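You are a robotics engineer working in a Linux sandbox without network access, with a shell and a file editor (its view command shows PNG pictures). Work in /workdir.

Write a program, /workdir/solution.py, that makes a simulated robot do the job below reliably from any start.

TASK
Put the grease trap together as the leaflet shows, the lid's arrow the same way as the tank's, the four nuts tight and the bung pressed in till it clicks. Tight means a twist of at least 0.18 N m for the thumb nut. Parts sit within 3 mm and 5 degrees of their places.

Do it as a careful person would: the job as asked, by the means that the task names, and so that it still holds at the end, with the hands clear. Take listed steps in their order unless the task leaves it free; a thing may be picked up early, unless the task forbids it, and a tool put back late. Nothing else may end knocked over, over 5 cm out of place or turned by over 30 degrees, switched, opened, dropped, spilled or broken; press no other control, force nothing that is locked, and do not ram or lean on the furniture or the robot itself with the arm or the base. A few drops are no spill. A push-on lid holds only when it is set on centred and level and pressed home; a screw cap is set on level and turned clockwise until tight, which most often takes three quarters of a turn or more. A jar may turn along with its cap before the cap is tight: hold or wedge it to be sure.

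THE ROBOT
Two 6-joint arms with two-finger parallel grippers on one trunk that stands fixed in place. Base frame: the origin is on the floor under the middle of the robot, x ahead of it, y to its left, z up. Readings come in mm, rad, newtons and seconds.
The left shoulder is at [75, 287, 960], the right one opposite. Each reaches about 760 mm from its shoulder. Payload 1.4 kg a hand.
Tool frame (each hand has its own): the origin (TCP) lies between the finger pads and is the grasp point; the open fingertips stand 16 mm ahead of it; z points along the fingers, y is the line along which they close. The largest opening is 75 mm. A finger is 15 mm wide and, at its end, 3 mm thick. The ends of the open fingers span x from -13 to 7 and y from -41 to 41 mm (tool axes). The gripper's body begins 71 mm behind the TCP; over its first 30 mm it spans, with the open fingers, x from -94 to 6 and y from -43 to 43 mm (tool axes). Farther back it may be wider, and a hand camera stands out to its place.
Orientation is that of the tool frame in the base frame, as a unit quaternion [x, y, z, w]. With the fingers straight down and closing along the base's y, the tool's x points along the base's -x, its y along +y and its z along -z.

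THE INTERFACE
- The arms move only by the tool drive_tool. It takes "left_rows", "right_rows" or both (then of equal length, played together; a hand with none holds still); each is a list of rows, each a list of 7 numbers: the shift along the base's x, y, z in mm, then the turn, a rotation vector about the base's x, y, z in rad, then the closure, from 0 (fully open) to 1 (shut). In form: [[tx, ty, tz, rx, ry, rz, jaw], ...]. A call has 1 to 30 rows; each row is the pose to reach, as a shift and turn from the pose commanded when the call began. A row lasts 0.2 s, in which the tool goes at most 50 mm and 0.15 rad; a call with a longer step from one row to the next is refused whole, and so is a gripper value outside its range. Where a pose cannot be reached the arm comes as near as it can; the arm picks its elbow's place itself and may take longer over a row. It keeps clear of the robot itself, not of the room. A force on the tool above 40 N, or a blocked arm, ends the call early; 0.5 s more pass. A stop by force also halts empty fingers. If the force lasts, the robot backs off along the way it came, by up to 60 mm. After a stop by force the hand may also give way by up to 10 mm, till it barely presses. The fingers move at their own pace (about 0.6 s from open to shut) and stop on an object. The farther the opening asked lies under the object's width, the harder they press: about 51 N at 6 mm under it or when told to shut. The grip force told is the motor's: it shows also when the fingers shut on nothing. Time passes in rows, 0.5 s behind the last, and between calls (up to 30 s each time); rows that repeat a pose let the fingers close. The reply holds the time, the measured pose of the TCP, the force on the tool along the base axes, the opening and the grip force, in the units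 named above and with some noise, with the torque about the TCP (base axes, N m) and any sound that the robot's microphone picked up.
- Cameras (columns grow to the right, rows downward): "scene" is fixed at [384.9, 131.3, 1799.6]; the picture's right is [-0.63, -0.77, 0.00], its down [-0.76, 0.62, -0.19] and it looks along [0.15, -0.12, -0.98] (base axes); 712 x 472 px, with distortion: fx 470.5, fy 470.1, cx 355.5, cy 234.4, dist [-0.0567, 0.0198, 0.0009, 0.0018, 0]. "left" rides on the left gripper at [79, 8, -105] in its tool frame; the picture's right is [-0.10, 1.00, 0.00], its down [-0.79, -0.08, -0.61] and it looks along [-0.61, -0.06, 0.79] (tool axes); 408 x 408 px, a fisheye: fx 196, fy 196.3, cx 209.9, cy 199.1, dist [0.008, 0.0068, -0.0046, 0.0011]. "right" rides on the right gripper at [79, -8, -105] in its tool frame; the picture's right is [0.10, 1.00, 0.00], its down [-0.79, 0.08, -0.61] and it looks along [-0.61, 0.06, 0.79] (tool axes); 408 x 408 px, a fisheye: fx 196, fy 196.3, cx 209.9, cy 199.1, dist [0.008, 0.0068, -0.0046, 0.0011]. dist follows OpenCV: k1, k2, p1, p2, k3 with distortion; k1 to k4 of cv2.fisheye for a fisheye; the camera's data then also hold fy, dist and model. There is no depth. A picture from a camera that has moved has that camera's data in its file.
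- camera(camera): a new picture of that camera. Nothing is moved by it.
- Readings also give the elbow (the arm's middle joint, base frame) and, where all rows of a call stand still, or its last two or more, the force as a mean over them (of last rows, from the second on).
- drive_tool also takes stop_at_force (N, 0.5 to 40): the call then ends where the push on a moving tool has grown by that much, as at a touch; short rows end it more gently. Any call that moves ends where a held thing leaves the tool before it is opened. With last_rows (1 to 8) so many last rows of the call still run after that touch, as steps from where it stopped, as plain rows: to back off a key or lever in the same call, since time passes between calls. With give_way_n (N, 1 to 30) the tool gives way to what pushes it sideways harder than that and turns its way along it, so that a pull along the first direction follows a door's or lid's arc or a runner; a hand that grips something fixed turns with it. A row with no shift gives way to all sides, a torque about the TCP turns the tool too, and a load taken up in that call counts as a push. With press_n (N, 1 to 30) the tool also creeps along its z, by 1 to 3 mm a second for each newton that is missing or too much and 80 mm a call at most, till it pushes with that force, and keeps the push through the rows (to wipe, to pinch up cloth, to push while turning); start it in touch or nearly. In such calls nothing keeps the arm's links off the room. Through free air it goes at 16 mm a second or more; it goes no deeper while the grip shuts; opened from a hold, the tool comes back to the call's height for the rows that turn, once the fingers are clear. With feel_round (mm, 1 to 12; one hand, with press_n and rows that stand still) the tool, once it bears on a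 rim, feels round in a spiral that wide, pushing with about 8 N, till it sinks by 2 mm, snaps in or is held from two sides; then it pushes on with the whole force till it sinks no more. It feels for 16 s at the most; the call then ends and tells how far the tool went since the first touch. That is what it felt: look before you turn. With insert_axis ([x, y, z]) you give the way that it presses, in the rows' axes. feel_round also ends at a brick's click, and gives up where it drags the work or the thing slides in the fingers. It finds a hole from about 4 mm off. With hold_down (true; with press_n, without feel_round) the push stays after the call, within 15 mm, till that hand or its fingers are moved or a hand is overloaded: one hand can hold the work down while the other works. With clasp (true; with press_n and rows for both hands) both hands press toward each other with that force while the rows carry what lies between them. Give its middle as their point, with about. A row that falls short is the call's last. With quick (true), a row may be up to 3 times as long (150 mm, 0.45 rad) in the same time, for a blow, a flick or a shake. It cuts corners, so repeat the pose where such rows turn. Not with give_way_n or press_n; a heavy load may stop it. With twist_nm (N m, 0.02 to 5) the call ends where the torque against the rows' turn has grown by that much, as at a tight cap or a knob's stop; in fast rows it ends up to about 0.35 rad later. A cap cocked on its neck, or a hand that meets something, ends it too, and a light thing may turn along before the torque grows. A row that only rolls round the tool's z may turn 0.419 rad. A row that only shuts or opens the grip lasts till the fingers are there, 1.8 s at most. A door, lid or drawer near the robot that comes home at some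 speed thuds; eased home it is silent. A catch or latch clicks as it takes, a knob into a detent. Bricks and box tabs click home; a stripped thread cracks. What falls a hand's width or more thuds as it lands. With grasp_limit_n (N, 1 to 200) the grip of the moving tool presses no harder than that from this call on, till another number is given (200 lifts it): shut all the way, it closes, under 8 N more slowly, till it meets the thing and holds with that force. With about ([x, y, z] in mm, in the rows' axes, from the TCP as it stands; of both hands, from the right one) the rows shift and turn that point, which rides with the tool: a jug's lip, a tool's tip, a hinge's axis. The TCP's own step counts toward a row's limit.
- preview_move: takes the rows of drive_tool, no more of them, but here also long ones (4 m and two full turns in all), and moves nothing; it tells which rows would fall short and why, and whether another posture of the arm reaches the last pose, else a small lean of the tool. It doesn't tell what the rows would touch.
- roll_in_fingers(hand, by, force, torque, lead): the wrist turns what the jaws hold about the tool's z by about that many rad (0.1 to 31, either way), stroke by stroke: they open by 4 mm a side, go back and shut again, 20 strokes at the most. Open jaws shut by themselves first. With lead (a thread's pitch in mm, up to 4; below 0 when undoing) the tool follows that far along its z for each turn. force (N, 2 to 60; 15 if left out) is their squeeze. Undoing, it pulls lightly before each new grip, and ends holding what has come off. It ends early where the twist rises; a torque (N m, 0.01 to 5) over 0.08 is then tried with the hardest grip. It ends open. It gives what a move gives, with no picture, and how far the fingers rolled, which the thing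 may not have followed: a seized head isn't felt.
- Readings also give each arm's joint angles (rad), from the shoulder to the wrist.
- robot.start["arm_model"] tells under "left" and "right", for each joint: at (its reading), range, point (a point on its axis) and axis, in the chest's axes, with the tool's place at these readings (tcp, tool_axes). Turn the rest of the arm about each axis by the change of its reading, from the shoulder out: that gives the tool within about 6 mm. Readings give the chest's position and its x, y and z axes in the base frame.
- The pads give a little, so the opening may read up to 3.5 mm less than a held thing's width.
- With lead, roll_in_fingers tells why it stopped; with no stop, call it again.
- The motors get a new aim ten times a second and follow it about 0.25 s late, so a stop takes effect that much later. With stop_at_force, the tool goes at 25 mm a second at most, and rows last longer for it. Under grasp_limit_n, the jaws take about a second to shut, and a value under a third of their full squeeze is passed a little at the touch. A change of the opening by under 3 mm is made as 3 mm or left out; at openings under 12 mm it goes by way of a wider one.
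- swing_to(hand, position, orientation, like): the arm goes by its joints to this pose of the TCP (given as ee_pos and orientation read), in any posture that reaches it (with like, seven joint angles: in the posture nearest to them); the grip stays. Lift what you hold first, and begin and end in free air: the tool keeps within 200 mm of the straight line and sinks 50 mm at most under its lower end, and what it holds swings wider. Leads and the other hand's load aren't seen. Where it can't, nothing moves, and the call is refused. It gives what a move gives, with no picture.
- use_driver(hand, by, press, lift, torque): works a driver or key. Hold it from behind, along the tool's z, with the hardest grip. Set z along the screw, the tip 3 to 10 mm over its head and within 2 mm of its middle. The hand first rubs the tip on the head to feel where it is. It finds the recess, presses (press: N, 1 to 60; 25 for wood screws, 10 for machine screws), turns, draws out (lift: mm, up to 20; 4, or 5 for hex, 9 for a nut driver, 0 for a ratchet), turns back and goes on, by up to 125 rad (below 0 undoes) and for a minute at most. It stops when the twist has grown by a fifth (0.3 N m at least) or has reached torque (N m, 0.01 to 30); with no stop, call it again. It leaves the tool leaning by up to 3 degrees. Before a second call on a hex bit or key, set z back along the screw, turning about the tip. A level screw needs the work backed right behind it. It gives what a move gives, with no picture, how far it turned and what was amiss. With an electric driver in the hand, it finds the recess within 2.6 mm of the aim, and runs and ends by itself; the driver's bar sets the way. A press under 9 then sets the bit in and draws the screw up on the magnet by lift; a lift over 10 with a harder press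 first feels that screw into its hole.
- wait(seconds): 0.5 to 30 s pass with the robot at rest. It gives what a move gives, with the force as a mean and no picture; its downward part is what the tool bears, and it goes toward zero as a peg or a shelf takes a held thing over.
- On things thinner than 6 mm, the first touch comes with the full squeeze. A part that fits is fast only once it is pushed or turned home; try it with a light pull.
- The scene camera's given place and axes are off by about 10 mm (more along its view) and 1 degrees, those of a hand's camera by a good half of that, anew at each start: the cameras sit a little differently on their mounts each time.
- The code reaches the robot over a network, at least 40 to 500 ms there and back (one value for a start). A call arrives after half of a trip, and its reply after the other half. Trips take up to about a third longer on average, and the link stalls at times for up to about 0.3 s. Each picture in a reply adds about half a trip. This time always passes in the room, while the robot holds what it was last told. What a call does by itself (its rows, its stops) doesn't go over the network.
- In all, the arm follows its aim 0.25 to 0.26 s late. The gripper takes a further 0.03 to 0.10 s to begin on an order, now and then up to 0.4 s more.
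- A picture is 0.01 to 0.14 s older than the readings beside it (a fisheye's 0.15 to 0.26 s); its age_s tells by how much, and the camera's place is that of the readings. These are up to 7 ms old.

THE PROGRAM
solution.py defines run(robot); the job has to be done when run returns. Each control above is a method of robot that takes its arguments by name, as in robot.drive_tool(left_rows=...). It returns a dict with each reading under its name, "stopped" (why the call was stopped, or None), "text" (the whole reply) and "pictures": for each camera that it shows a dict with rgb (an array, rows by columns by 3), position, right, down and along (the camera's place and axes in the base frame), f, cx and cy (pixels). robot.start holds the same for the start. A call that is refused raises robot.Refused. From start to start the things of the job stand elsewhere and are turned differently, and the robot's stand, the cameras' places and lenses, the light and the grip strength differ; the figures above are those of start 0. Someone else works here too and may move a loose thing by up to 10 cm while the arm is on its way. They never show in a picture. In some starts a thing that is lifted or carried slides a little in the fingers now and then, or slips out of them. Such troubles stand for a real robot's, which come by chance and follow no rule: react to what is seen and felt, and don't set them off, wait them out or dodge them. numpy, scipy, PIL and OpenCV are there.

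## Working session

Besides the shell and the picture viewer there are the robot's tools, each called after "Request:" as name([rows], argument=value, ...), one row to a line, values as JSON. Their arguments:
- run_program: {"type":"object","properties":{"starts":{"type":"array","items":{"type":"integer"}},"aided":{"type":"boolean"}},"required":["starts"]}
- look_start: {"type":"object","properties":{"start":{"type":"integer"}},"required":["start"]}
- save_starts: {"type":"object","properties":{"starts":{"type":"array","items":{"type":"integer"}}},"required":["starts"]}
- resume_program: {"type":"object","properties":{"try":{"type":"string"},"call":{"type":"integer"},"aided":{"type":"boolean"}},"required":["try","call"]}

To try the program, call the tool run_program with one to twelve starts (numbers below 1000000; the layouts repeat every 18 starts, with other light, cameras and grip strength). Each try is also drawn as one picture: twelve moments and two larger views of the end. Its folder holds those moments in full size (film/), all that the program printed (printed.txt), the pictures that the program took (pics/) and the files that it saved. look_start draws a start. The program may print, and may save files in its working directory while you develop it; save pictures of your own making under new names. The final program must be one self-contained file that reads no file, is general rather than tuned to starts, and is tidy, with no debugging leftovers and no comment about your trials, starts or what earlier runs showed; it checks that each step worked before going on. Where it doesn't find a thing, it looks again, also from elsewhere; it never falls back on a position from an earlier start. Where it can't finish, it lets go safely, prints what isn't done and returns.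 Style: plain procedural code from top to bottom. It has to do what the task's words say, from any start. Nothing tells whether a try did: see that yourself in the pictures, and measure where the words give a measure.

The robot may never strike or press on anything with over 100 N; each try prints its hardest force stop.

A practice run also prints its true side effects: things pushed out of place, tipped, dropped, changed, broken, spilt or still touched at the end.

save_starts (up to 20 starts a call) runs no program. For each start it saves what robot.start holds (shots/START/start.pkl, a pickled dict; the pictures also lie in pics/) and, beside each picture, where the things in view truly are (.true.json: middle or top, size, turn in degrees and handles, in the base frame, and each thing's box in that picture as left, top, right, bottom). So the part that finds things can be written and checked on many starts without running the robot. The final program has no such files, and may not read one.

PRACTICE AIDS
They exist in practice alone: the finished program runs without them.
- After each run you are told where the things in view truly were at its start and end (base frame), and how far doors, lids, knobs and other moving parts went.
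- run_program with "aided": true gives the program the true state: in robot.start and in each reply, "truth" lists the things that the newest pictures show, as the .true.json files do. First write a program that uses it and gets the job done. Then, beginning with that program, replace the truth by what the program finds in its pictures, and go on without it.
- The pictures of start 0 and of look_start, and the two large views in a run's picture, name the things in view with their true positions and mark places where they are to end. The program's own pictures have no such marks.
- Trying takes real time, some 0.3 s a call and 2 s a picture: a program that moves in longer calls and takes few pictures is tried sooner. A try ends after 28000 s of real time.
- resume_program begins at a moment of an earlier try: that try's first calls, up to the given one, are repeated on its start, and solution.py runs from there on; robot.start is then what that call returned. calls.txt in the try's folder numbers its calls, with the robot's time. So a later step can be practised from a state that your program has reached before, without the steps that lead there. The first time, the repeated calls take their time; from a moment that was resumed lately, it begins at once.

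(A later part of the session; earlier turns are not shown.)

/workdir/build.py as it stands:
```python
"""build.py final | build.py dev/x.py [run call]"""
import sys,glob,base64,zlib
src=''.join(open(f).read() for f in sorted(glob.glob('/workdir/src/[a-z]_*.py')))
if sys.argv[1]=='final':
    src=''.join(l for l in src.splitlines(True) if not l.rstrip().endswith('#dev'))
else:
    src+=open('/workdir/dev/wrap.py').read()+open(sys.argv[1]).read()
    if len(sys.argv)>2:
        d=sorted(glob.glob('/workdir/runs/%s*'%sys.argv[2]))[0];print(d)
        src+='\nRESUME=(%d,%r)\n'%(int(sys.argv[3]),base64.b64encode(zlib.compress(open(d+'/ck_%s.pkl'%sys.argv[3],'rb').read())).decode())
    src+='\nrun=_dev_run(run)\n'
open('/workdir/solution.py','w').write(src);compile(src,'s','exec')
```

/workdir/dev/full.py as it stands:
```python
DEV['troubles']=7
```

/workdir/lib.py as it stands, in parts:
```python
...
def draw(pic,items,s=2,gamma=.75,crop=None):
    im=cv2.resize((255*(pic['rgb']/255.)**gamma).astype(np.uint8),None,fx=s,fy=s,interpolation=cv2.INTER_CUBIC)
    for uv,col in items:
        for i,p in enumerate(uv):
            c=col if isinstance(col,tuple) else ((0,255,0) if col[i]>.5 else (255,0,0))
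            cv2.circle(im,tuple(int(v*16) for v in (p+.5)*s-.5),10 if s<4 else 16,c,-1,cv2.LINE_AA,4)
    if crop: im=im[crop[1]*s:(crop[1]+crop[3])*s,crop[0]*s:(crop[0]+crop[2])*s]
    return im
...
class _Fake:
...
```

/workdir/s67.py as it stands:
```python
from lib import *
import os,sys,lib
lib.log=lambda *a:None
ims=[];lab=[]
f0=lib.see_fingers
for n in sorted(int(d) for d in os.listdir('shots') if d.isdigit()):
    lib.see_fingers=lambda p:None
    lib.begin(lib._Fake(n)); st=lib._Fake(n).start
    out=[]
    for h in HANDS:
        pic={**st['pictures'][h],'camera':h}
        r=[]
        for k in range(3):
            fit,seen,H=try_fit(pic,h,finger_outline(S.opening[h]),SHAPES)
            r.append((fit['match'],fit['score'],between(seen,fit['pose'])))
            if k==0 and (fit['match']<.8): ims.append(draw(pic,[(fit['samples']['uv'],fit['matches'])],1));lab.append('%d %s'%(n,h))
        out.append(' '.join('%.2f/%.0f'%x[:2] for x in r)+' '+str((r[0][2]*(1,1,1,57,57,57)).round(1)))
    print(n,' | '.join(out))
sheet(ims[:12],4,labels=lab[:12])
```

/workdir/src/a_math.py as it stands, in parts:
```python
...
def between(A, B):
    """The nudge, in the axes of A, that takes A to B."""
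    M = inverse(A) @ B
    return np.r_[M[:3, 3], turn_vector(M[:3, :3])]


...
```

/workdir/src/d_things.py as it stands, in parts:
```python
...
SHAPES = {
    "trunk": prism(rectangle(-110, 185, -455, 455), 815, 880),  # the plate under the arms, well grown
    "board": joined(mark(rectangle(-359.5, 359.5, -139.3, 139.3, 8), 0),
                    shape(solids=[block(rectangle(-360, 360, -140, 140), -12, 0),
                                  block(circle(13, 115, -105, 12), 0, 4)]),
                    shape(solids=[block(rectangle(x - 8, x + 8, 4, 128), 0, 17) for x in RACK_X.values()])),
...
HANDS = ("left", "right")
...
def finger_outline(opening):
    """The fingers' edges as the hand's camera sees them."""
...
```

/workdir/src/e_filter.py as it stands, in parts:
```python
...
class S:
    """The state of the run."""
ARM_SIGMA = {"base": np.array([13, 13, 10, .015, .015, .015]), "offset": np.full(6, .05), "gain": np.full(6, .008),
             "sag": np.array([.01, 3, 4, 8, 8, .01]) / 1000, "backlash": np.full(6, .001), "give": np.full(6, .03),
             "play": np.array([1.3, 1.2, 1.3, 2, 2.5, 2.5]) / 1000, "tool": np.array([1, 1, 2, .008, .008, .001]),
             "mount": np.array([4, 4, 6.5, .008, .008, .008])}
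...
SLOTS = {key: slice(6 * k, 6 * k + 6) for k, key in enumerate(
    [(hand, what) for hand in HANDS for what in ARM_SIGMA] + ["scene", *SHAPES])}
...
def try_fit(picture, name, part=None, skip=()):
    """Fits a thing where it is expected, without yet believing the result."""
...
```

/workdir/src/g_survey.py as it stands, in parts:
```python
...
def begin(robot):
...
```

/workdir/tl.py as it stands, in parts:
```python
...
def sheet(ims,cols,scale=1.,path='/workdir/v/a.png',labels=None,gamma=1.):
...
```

```bash
cd /workdir && cat src/c_vision.py && cat lib.py
```

```text
# ---------------------------------------------------------------- edges in pictures

def camera_pose(picture):
    u, _, v = np.linalg.svd(np.column_stack([picture["right"], picture["down"], picture["along"]]))
    return pose(picture["position"], u @ v)


def project(picture, X):
    """Pixels of points given in the camera's frame."""
    k = picture["dist"]
    if picture.get("model") == "fisheye":
        r = np.hypot(X[..., 0], X[..., 1]) + 1e-9
        t = np.arctan2(r, X[..., 2])
        s = t * np.polyval([k[3], k[2], k[1], k[0], 1], t * t) / r
        x, y = X[..., 0] * s, X[..., 1] * s
    else:
        a, b = X[..., 0] / X[..., 2], X[..., 1] / X[..., 2]
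        r2 = a * a + b * b
        s = np.polyval([k[4], k[1], k[0], 1], r2)
        x = a * s + 2 * k[2] * a * b + k[3] * (r2 + 2 * a * a)
        y = b * s + k[2] * (r2 + 2 * b * b) + 2 * k[3] * a * b
    return np.stack([picture["cx"] + picture["f"] * x, picture["cy"] + picture["fy"] * y], -1)


def hidden(points, solids, margin):
    """Which points (camera frame) lie behind one of the solids, grown by the margin."""
    if not solids or not len(points):
        return np.zeros(len(points), bool)
    planes = np.vstack(solids)
    first = np.cumsum([0] + [len(s) for s in solids[:-1]])
    slope = points @ planes[:, :3].T + 1e-9
    t = (margin - planes[:, 3]) / slope
    enter = np.maximum.reduceat(np.where(slope < 0, t, 0), first, axis=1)
    leave = np.minimum.reduceat(np.where(slope > 0, t, 1), first, axis=1)
    return (enter < leave).any(1)


def in_picture(picture, X, uv, border=6):
    height, width = picture["rgb"].shape[:2]
    inside = (uv > border).all(-1) & (uv < (width - border, height - border)).all(-1)
    if picture.get("model") == "fisheye":
        return inside & (np.hypot(uv[..., 0] - picture["cx"], uv[..., 1] - picture["cy"]) < 1.09 * picture["f"])
    return inside & (X[..., 2] > 0)


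def visible_samples(picture, part, M, blockers, spacing=3.):
    """The samples of a shape at pose M (camera frame) that should show, about `spacing` pixels apart."""
    seen = placed(M, part)
    e = seen["edges"]
    X, kind = e[:, :3], e[:, 15]
    sight, scale = -unit(X), picture["f"] / np.linalg.norm(X, axis=1)
    face1, face2 = (sight * e[:, 6:9]).sum(1), (sight * e[:, 9:12]).sum(1)
    contour = np.where(kind == PRINTED, face1 > .08, face1 * face2 < 0)
    crease = (kind == SHARP) & (np.minimum(face1 * e[:, 12], face2 * e[:, 13]) * scale > 2.5)
    uv = project(picture, X)
    step = (project(picture, X + .1 * e[:, 3:6]) - uv) * 10
    pixels = np.linalg.norm(step, axis=1) * e[:, 14]
    ids = np.flatnonzero((contour | crease) & in_picture(picture, X, uv))
    ids = ids[np.diff(np.floor(np.cumsum(pixels[ids]) / spacing), prepend=0) > 0]
    ids = ids[~hidden(X[ids], seen["solids"], -.25)]
    ids = ids[~hidden(X[ids], blockers, 0)]
    normal = unit(step[ids]) @ [[0, 1], [-1, 0]]
    outward = np.where(kind[ids, None] == PRINTED, 0, e[ids, 6:9]) + e[ids, 9:12]
    normal *= np.sign(((project(picture, X[ids] + .1 * outward) - uv[ids]) * normal).sum(1) + 1e-12)[:, None]
    jacobian = np.stack([((project(picture, apply(M @ nudge(d), part["edges"][ids, :3])) - uv[ids]) * normal).sum(1)
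                         for d in np.eye(6) * 1e-4], 1) * 1e4
    return {"ids": ids, "uv": uv[ids], "normal": normal, "jacobian": jacobian,
            "colour": e[ids, 16:19] * contour[ids, None], "weight": np.where(contour[ids], 1, .6)}


def edge_peaks(picture, samples, reach):
    """Offsets (pixels) and strengths of the edges that cross each sample's normal."""
    if "float" not in picture:
        picture["float"] = picture["rgb"].astype(np.float32)
    r = np.arange(-reach - 3, reach + 3.01, .5)
    normal = samples["normal"][:, None]
    line = samples["uv"][:, None] + r[:, None] * normal
    profile = 0
    for k in (-1.6, -.55, .55, 1.6):
        at = (line + k * normal @ [[0, 1], [-1, 0]]).astype(np.float32)
        profile = profile + cv2.remap(picture["float"], at, None, cv2.INTER_LINEAR, borderMode=cv2.BORDER_REPLICATE) / 4
    slope = gaussian_filter1d(profile, 1.3, axis=1, order=1) * 2
    signed = np.maximum(-(slope * samples["colour"][:, None]).sum(2), 0)
    e = np.where(samples["colour"].any(1)[:, None], signed, np.linalg.norm(slope, axis=2))
    before, here, after = e[:, 5:-7], e[:, 6:-6], e[:, 7:-5]
    peak = (here > before) & (here >= after)
    offset = r[6:-6] + np.where(peak, .25 * (after - before) / (2 * here - before - after + 1e-6), 0)
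    strongest = cv2.dilate(e, np.ones((1, 17), np.uint8))[:, 6:-6]
    strength = peak * here ** 2 / (here ** 2 + 5. ** 2) * np.sqrt(here / (strongest + 1e-6))
    order = np.argsort(-strength, axis=1)[:, :3 + reach // 2]
    return np.take_along_axis(offset, order, 1), np.take_along_axis(strength, order, 1)


def edge_odds(offset, strength, shift, blur, reach):
    """How much likelier than clutter each peak is for a sample that lies `shift` along its normal."""
    clutter = (strength.sum(-1, keepdims=True) + 1) / (2 * reach + 6)
    return strength * np.exp(-.5 * ((offset - shift) / blur) ** 2) / (2.5 * blur * clutter)


def search_edges(picture, samples, mean, cov):
    """Tries many nudges around the expected one and gives the best few that differ."""
    J = samples["jacobian"]
    spread = np.sqrt(np.quantile(((J @ cov) * J).sum(1), .97))
    reach = int(np.clip(3.5 * spread + 3, 5, 60))
    offset, strength = edge_peaks(picture, samples, reach)
    grid = np.arange(-reach, reach + .01, .5)
    prior, metric, worth = np.linalg.inv(cov), J.T @ J / len(J), min(.3, 60 / len(J))
    tries = mean + np.vstack([np.zeros(6), RANDOM.multivariate_normal(np.zeros(6), 1.5 * cov, 3000)])
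    blur = max(spread / 4, 1.2)
    for level in range(12):
        odds = edge_odds(offset[:, None], strength[:, None], grid[None, :, None], blur, reach).sum(2)
        table = np.pad(np.log(.4 + odds) * samples["weight"][:, None], ((0, 0), (1, 1)), constant_values=-.5)
        cells = np.clip(np.rint(2 * (tries @ J.T + reach)).astype(int) + 1, 0, len(grid) + 1)
        score = worth * table[np.arange(len(J)), cells].sum(1) - .5 * (((tries - mean) @ prior) * (tries - mean)).sum(1)
        order, best = np.argsort(-score)[:600], []
        while len(order) and len(best) < 12:
            best.append(tries[order[0]])
            apart = tries[order] - best[-1]
            order = order[((apart @ metric) * apart).sum(1) > (1.2 * blur) ** 2]
        if blur <= 1.2 and level >= 2:
            break
        local = np.linalg.inv(prior + metric / (.6 * blur) ** 2)
        steps = RANDOM.multivariate_normal(np.zeros(6), local, 120) * np.linspace(0, 1.3, 120)[:, None]
        tries = (np.array(best)[:, None] + steps).reshape(-1, 6)
        blur = max(blur * .75, 1.2)
    return best[:4]


def refine_edges(picture, part, expected, M, prior, blockers):
    """Settles the pose M on the nearest edges; None if too little of the shape shows."""
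    for blurs in ((1.6, 1.3, 1.1, 1.), (.9, .8, .7, .7, .7)):
        samples = visible_samples(picture, part, M, blockers)
        J, step = samples["jacobian"], np.zeros(6)
        if len(J) < 8:
            return None
        offset, strength = edge_peaks(picture, samples, 5)
        worth, away = min(.3, 60 / len(J)), between(expected, M)
        for blur in blurs:
            odds = edge_odds(offset, strength, (J @ step)[:, None], blur, 5)
            match = odds.sum(1) / (.4 + odds.sum(1))
            target = (odds * offset).sum(1) / (odds.sum(1) + 1e-9)
            weight = match * samples["weight"] * worth / .5 ** 2
            information = (J.T * weight) @ J
            pull = (J.T * weight) @ target
            step = np.linalg.solve(information + prior, pull - prior @ away)
        M = M @ nudge(step)
    away = between(expected, M)
    return {"pose": M, "information": information, "pull": pull - information @ step, "count": len(J),
            "match": np.average(match, weights=samples["weight"]),
            "samples": samples, "residual": target - J @ step, "matches": match,  #dev
            "score": worth * np.log(.4 + odds.sum(1)) @ samples["weight"] - .5 * away @ prior @ away}


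def fit_shape(picture, part, expected, cov, blockers):
    """Finds a shape near its expected pose (camera frame); cov is that of a nudge in its own axes."""
    samples = visible_samples(picture, part, expected, blockers, 4.)
    if len(samples["ids"]) < 8:
        return None
    prior = np.linalg.inv(cov)
    fits = [refine_edges(picture, part, expected, expected @ nudge(v), prior, blockers)
            for v in search_edges(picture, samples, np.zeros(6), cov)]
    return max(filter(None, fits), key=lambda fit: fit["score"], default=None)

import glob as _g, sys as _s
for _f in sorted(_g.glob('/workdir/src/[a-y]_*.py')): exec(compile(open(_f).read(),_f,'exec'))
from tl import load,sheet,rundir
def draw(pic,items,s=2,gamma=.75,crop=None):
    im=cv2.resize((255*(pic['rgb']/255.)**gamma).astype(np.uint8),None,fx=s,fy=s,interpolation=cv2.INTER_CUBIC)
    for uv,col in items:
        for i,p in enumerate(uv):
            c=col if isinstance(col,tuple) else ((0,255,0) if col[i]>.5 else (255,0,0))
            cv2.circle(im,tuple(int(v*16) for v in (p+.5)*s-.5),10 if s<4 else 16,c,-1,cv2.LINE_AA,4)
    if crop: im=im[crop[1]*s:(crop[1]+crop[3])*s,crop[0]*s:(crop[0]+crop[2])*s]
    return im
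def truth_pose(l,name,k=0,z=752.):
    t=[t for t in l['truth'] if name in t['name']][k]
    return pose(t['centre'][:2]+[z],rot_z(t['yaw']*DEG))
def adj(M):
    R,p=M[:3,:3],M[:3,3];A=np.zeros((6,6));A[:3,:3]=A[3:,3:]=R;A[:3,3:]=np.cross(p,R.T).T;return A
def ortho(pic,M,o,ex,ey,w,h,s):
    a,b=np.meshgrid(np.arange(0,w,1/s),np.arange(0,h,1/s))
    P=np.array(o)+a[...,None]*np.array(ex)+b[...,None]*np.array(ey)
    uv=project(pic,apply(M,P)).astype(np.float32)
    return cv2.remap(pic['rgb'],uv[...,0],uv[...,1],cv2.INTER_CUBIC)
import pickle
from tl import plot
def logof(d): return pickle.load(open(sorted(_g.glob('/workdir/runs/%s*'%d))[0]+'/log.pkl','rb'))
def restore(p):
    S.closed=False
    for k,v in pickle.loads(pickle.dumps(p['state'])).items(): setattr(S,k,v)
    pic=dict(p['pic']);pic['rgb']=cv2.imdecode(p['png'],1);pic['camera']=p['cam'];return pic
class _Fake:
    def __init__(s,n): s.start=pickle.load(open('/workdir/shots/%d/start.pkl'%n,'rb'))
LAY=pickle.load(open('/workdir/lay.pkl','rb'))
def ideal(n):
    global see_fingers
    f=see_fingers;see_fingers=lambda p:None
    begin(_Fake(n));see_fingers=f
    put('board',None,LAY[n]@inverse(BOARD_PLACE['tank']))
    for name,place in BOARD_PLACE.items(): put(name,'board',where('board')@place)
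    S.table=740
def log(*a): print(*[('%.2f'%x) if isinstance(x,float) else x for x in a])
def tell(*a): pass
def wrap(a): return (a + np.pi) % (2 * np.pi) - np.pi
```

```bash
cd /workdir && export OMP_NUM_THREADS=1 OPENBLAS_NUM_THREADS=1 && python3 build.py dev/full.py && time python3 s67.py | cut -c1-220
```

```text
0 0.86/47 0.87/47 0.86/47 [ 3.3  4.  -3.7 -0.3 -1.1 -0.2] | 0.85/44 0.85/44 0.85/44 [ 4.6 -1.7 -1.7  0.2 -0.7 -0.5]
1 0.84/38 0.84/38 0.83/38 [-3.4 -7.5  2.4  0.3 -0.4  0.2] | 0.89/51 0.89/51 0.89/51 [  3.    1.6 -13.1  -0.   -0.4   0.1]
2 0.83/38 0.83/38 0.83/38 [-5.4  1.5  3.7 -0.  -0.5 -0.3] | 0.87/51 0.87/51 0.87/51 [ 4.5 -2.1 -3.  -0.2 -0.1  0.1]
3 0.88/47 0.87/47 0.87/47 [ 7.8 -1.9 -2.9  0.3 -0.6 -0.1] | 0.83/37 0.84/38 0.84/38 [-1.1 -1.5  7.4  0.1 -0.2 -0.1]
4 0.87/47 0.87/47 0.87/47 [-0.5  3.8  2.  -0.  -0.3 -0.1] | 0.87/46 0.87/46 0.87/46 [ 0.7  2.2  4.1 -0.1 -0.1 -0.4]
5 0.88/47 0.88/47 0.88/47 [ 4.  -4.1  2.6 -0.3 -0.8  0.3] | 0.88/48 0.88/47 0.88/47 [-1.1 -5.2 -1.8 -0.  -0.3  0.2]
6 0.86/43 0.86/43 0.86/44 [-0.8  3.7  6.8 -0.4 -0.4  0.1] | 0.88/44 0.87/44 0.88/44 [-9.  -2.2  1.8  0.  -0.7  0. ]
7 0.83/41 0.83/41 0.83/41 [ 1.7  0.  -1.8 -0.2 -0.1  0.2] | 0.86/43 0.86/43 0.86/43 [ 2.1  6.   4.3  0.4 -0.3 -0.2]
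8 0.83/39 0.83/39 0.83/39 [-2.6  1.   3.1 -0.1 -0.5  0.3] | 0.89/49 0.89/49 0.89/49 [-3.3 -0.7  3.1  0.1 -0.3 -0.1]
9 0.87/41 0.87/41 0.87/41 [-2.9 -5.2  7.5 -0.7 -0.4  0.4] | 0.80/35 0.81/36 0.81/36 [-7.7 -4.9  3.8  0.1 -0.7  0.3]
10 0.83/38 0.83/37 0.83/37 [ 0.8  6.4  4.4 -0.3 -0.3 -0.1] | 0.88/47 0.89/48 0.88/47 [-7.5  3.4 -0.2  0.1 -0.5 -0.2]
11 0.86/47 0.87/47 0.86/47 [ 4.1  1.2 -1.9  0.3 -0.1 -0.4] | 0.84/41 0.84/41 0.84/41 [-7.  -2.3 -5.8 -0.3 -0.5  0.2]
12 0.89/48 0.88/48 0.88/48 [-1.4  4.6  4.2 -0.7 -0.2  0.3] | 0.87/40 0.86/39 0.86/39 [-5.1 -0.9 13.1  0.2 -0.4 -0. ]
13 0.86/40 0.86/40 0.85/39 [-2.   0.1  6.5  0.3 -0.3 -0.1] | 0.89/53 0.89/53 0.89/53 [ 5.1  1.7 -6.   0.1  0.1 -0.1]
14 0.85/37 0.85/37 0.85/37 [-11.9  -0.8   7.3   0.2  -0.4  -0.3] | 0.86/43 0.86/42 0.86/43 [-3.4 -3.4 -2.5 -0.7 -0.1  0.3]
15 0.81/34 0.81/34 0.81/34 [-2.2  0.1  6.6  0.1 -0.1  0.1] | 0.87/43 0.88/44 0.88/44 [ 0.6  5.8  4.7  0.1 -0.8 -0.3]
16 0.85/37 0.85/36 0.85/36 [-9.1  0.5  8.  -0.7 -0.5  0.2] | 0.87/45 0.87/44 0.87/44 [-8.3  1.2  4.4  0.1 -0.3 -0.2]
17 0.88/46 0.88/46 0.88/46 [-4.1 -1.6 -4.3 -0.  -0.5 -0.3] | 0.88/47 0.88/47 0.88/47 [-3.2 -2.7 -4.7  0.3 -0.4 -0.6]
140 0.86/40 0.86/39 0.86/39 [-0.6 -3.4  5.3  0.4 -0.4 -0.3] | 0.88/47 0.88/47 0.87/47 [-2.1  2.1  3.2  0.3 -0.1 -0.4]
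147 0.82/41 0.82/42 0.83/42 [ 1.9  5.1 -2.  -0.4 -0.6  0.1] | 0.85/40 0.84/39 0.84/39 [ 0.9  0.6  9.5 -0.  -0.3 -0.1]
154 0.87/44 0.87/44 0.87/44 [ 0.1 -3.4 -0.9  0.5 -0.8 -0. ] | 0.89/51 0.89/52 0.89/52 [ 4.3 -4.2 -2.4  0.6 -0.   0.1]
173 0.86/47 0.86/47 0.86/47 [ 5.1 -2.  -8.3 -0.1 -0.3 -0.1] | 0.86/47 0.86/47 0.86/47 [ 1.6 -3.1 -3.  -0.1 -0.4  0.5]
178 0.84/40 0.84/41 0.83/40 [ 3.  -5.4 -2.6  0.4 -0.4 -0.1] | 0.87/46 0.87/46 0.87/46 [ 0.   2.2 -0.4  0.5 -0.2 -0.4]
182 0.83/41 0.83/41 0.83/41 [ 9.7 -5.  -2.5  0.3  0.1  0.1] | 0.88/46 0.88/46 0.88/46 [-2.   0.1  3.7  0.3 -0.  -0.1]
187 0.82/40 0.82/41 0.82/40 [ 5.1  2.2 -7.8  0.  -0.6 -0.1] | 0.89/51 0.89/51 0.89/50 [ 6.4 -2.6 -1.   0.3 -0.3 -0.1]
194 0.83/41 0.83/41 0.83/41 [-0.1 -0.6 -3.  -0.  -0.7 -0.1] | 0.86/38 0.86/38 0.86/38 [-2.2  7.9  9.4 -0.7  0.4 -0.3]
195 0.87/46 0.87/46 0.87/47 [ 4.9  3.5 -3.1  0.4 -0.4 -0.5] | 0.90/55 0.90/55 0.90/56 [ 7.3  0.5 -2.3  0.3  0.1 -0.2]
196 0.87/47 0.87/47 0.87/47 [ 3.9  2.2  0.9 -0.1 -0.4 -0.2] | 0.87/45 0.87/44 0.87/45 [-0.9  4.1 -4.4  0.9 -0.4 -0.6]
197 0.84/39 0.84/39 0.84/39 [-0.4 -4.4  2.  -0.5 -0.6  0.1] | 0.89/51 0.89/51 0.89/51 [ 7.6  3.4 -7.7 -0.4 -0.4 -0.1]
198 0.88/50 0.87/49 0.88/50 [ 2.4 -5.  -2.7 -0.   0.4  0.1] | 0.87/48 0.87/46 0.87/48 [  7.8  -8.2 -17.4   0.3  -0.4  -0. ]
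199 0.88/46 0.88/46 0.88/46 [-1.3  1.7  1.1 -0.2 -0.4  0. ] | 0.86/41 0.86/41 0.86/41 [-10.   -3.1   6.3  -0.4  -0.1   0.3]
200 0.86/45 0.86/45 0.87/45 [-3.2 -4.  -2.5  0.1 -0.8  0. ] | 0.89/52 0.89/52 0.89/52 [  6.5  -8.1 -13.2   0.2  -0.    0.6]
201 0.85/40 0.85/40 0.85/40 [ 2.2  0.6  8.  -0.1 -0.3  0.2] | 0.86/45 0.86/45 0.86/45 [ 0.4  1.8  5.2 -0.1 -0.   0. ]
202 0.82/36 0.81/36 0.82/36 [-4.4  3.1 -1.4 -0.3 -0.4 -0.3] | 0.86/43 0.86/43 0.87/43 [-5.5 -1.5  5.5  0.1  0.1 -0.2]
203 0.86/34 0.86/34 0.86/34 [-18.7  -3.8  12.3   0.1  -0.9  -0.3] | 0.88/46 0.88/46 0.88/46 [-3.   2.9  1.5 -0.7 -0.2  0.2]
204 0.88/47 0.87/47 0.87/47 [ 1.9 -2.6  2.3 -0.3 -0.   0.5] | 0.81/41 0.83/42 0.81/41 [-3.  -5.8 -2.9  0.5 -0.2  0.1]
205 0.85/37 0.85/37 0.85/37 [-0.7 -6.1 11.3  0.5  0.  -0.1] | 0.88/47 0.88/47 0.88/47 [-4.5 -0.4  1.7  0.3  0.3  0.2]
206 0.64/13 0.81/24 0.61/13 [-4.4 -4.6 -9.4  0.4 -0.8 -0.2] | 0.90/51 0.90/52 0.90/52 [ 0.1 -0.2  2.6 -0.2 -0.1  0.1]
real	0m12.798s
user	0m12.376s
sys	0m0.407s
```

```bash
cd /workdir && export OMP_NUM_THREADS=1 OPENBLAS_NUM_THREADS=1 && cat > s68.py <<'E'
from lib import *
import os,sys,lib
lib.log=lambda *a:None
ims=[];lab=[]
for n,h in ((206,'left'),(203,'left'),(198,'right'),(9,'right'),(15,'left')):
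  for sig in ((4,4,6.5),(6,5,8),(8,7,10)):
    ARM_SIGMA['mount'][:3]=sig
    lib.see_fingers=lambda p:None
    lib.begin(lib._Fake(n)); st=lib._Fake(n).start
    pic={**st['pictures'][h],'camera':h}
    r=[]
    for k in range(8):
        fit,seen,H=try_fit(pic,h,finger_outline(S.opening[h]),SHAPES)
        r.append((fit['match'],fit['score'],between(seen,fit['pose']),fit))
    b=max(r,key=lambda x:x[1])
    print(n,h,sig,' '.join('%.2f/%.0f'%x[:2] for x in r),(b[2]*(1,1,1,57,57,57)).round(1))
  ims.append(draw(pic,[(b[3]['samples']['uv'],b[3]['matches'])],2));lab.append('%d %s'%(n,h))
sheet(ims[:2],2,labels=lab[:2])
E
python3 s68.py
```

```text
206 left (4, 4, 6.5) 0.61/13 0.81/24 0.60/11 0.61/12 0.63/12 0.61/13 0.61/12 0.61/12 [-22.9   2.4  17.8  -0.1  -0.5  -0.4]
206 left (6, 5, 8) 0.81/28 0.81/28 0.81/27 0.81/28 0.81/28 0.81/28 0.81/28 0.81/28 [-22.9   2.4  17.9  -0.   -0.5  -0.4]
206 left (8, 7, 10) 0.81/30 0.81/31 0.81/30 0.81/30 0.81/30 0.81/30 0.81/30 0.81/31 [-23.1   2.4  18.2   0.   -0.5  -0.4]
203 left (4, 4, 6.5) 0.86/34 0.86/34 0.86/34 0.86/34 0.86/34 0.86/34 0.87/34 0.87/34 [-18.6  -3.8  12.2   0.2  -1.   -0.3]
203 left (6, 5, 8) 0.86/36 0.86/36 0.85/36 0.86/36 0.86/36 0.86/36 0.85/36 0.87/36 [-18.7  -3.8  12.3   0.1  -1.   -0.3]
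203 left (8, 7, 10) 0.87/38 0.87/38 0.85/37 0.86/38 0.87/38 0.86/37 0.86/37 0.86/38 [-18.7  -3.8  12.3   0.1  -1.   -0.3]
198 right (4, 4, 6.5) 0.87/47 0.87/47 0.87/47 0.87/47 0.87/47 0.87/47 0.86/46 0.86/47 [  7.8  -8.2 -17.4   0.3  -0.4  -0. ]
198 right (6, 5, 8) 0.87/50 0.87/50 0.87/50 0.87/50 0.87/49 0.87/50 0.87/50 0.87/50 [  7.8  -8.3 -17.4   0.2  -0.4  -0.1]
198 right (8, 7, 10) 0.87/51 0.88/52 0.87/52 0.87/51 0.87/51 0.87/51 0.87/51 0.87/51 [  7.9  -8.3 -17.5   0.2  -0.4  -0.2]
9 right (4, 4, 6.5) 0.81/36 0.80/36 0.81/36 0.80/36 0.80/35 0.80/36 0.81/35 0.80/35 [-7.6 -5.   3.5  0.1 -0.7  0.1]
9 right (6, 5, 8) 0.81/36 0.80/36 0.81/36 0.80/36 0.80/36 0.80/36 0.81/36 0.80/36 [-7.5 -5.1  3.3  0.1 -0.6  0. ]
9 right (8, 7, 10) 0.80/36 0.80/37 0.80/37 0.80/37 0.80/36 0.80/37 0.80/37 0.80/37 [-7.6 -5.   3.6  0.1 -0.6  0.1]
15 left (4, 4, 6.5) 0.81/34 0.81/34 0.81/34 0.81/35 0.81/34 0.81/34 0.81/34 0.81/34 [-2.1  0.2  6.5  0.  -0.1  0.2]
15 left (6, 5, 8) 0.81/34 0.81/34 0.81/35 0.81/34 0.81/34 0.81/34 0.81/34 0.81/34 [-2.1  0.2  6.4  0.  -0.1  0.2]
15 left (8, 7, 10) 0.81/35 0.81/34 0.81/35 0.81/35 0.81/35 0.81/34 0.81/35 0.81/34 [-2.2  0.2  6.5  0.  -0.1  0.2]
```

```bash
cd /workdir && export OMP_NUM_THREADS=1 OPENBLAS_NUM_THREADS=1 && cat > s69.py <<'E'
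from lib import *
import os,sys,lib
lib.log=lambda *a:None
ARM_SIGMA['mount'][:3]=(6,6,12)
X=[]
for n in sorted(int(d) for d in os.listdir('shots') if d.isdigit()):
    lib.begin(lib._Fake(n))
    for h in HANDS: X.append(S.x[SLOTS[h,'mount']].copy())
X=np.array(X); print(X.mean(0).round(3),X.std(0).round(3),abs(X).max(0).round(3)); print(np.sort(X[:,2]).round(0))
E
python3 s69.py
```

```text
[ 0.51  0.65 -1.31  0.01 -0.    0.  ] [3.43 3.5  7.41 0.01 0.   0.01] [ 7.14  7.75 27.8   0.02  0.01  0.01]
[-28. -21. -14. -13. -12. -11. -10.  -9.  -9.  -8.  -8.  -7.  -7.  -7.  -7.  -7.  -6.  -6.  -6.  -5.  -5.  -5.  -4.  -4.  -4.  -4.  -4.  -4.  -4.  -4.  -4.  -3.  -3.  -3.  -2.  -2.  -2.  -2.  -2.
  -1.  -1.  -0.   0.   0.   0.   0.   1.   1.   1.   1.   2.   2.   2.   2.   3.   3.   3.   3.   4.   4.   4.   5.   5.   5.   5.   6.   6.   7.   8.   8.   9.  10.  11.  12.  15.  19.]
```

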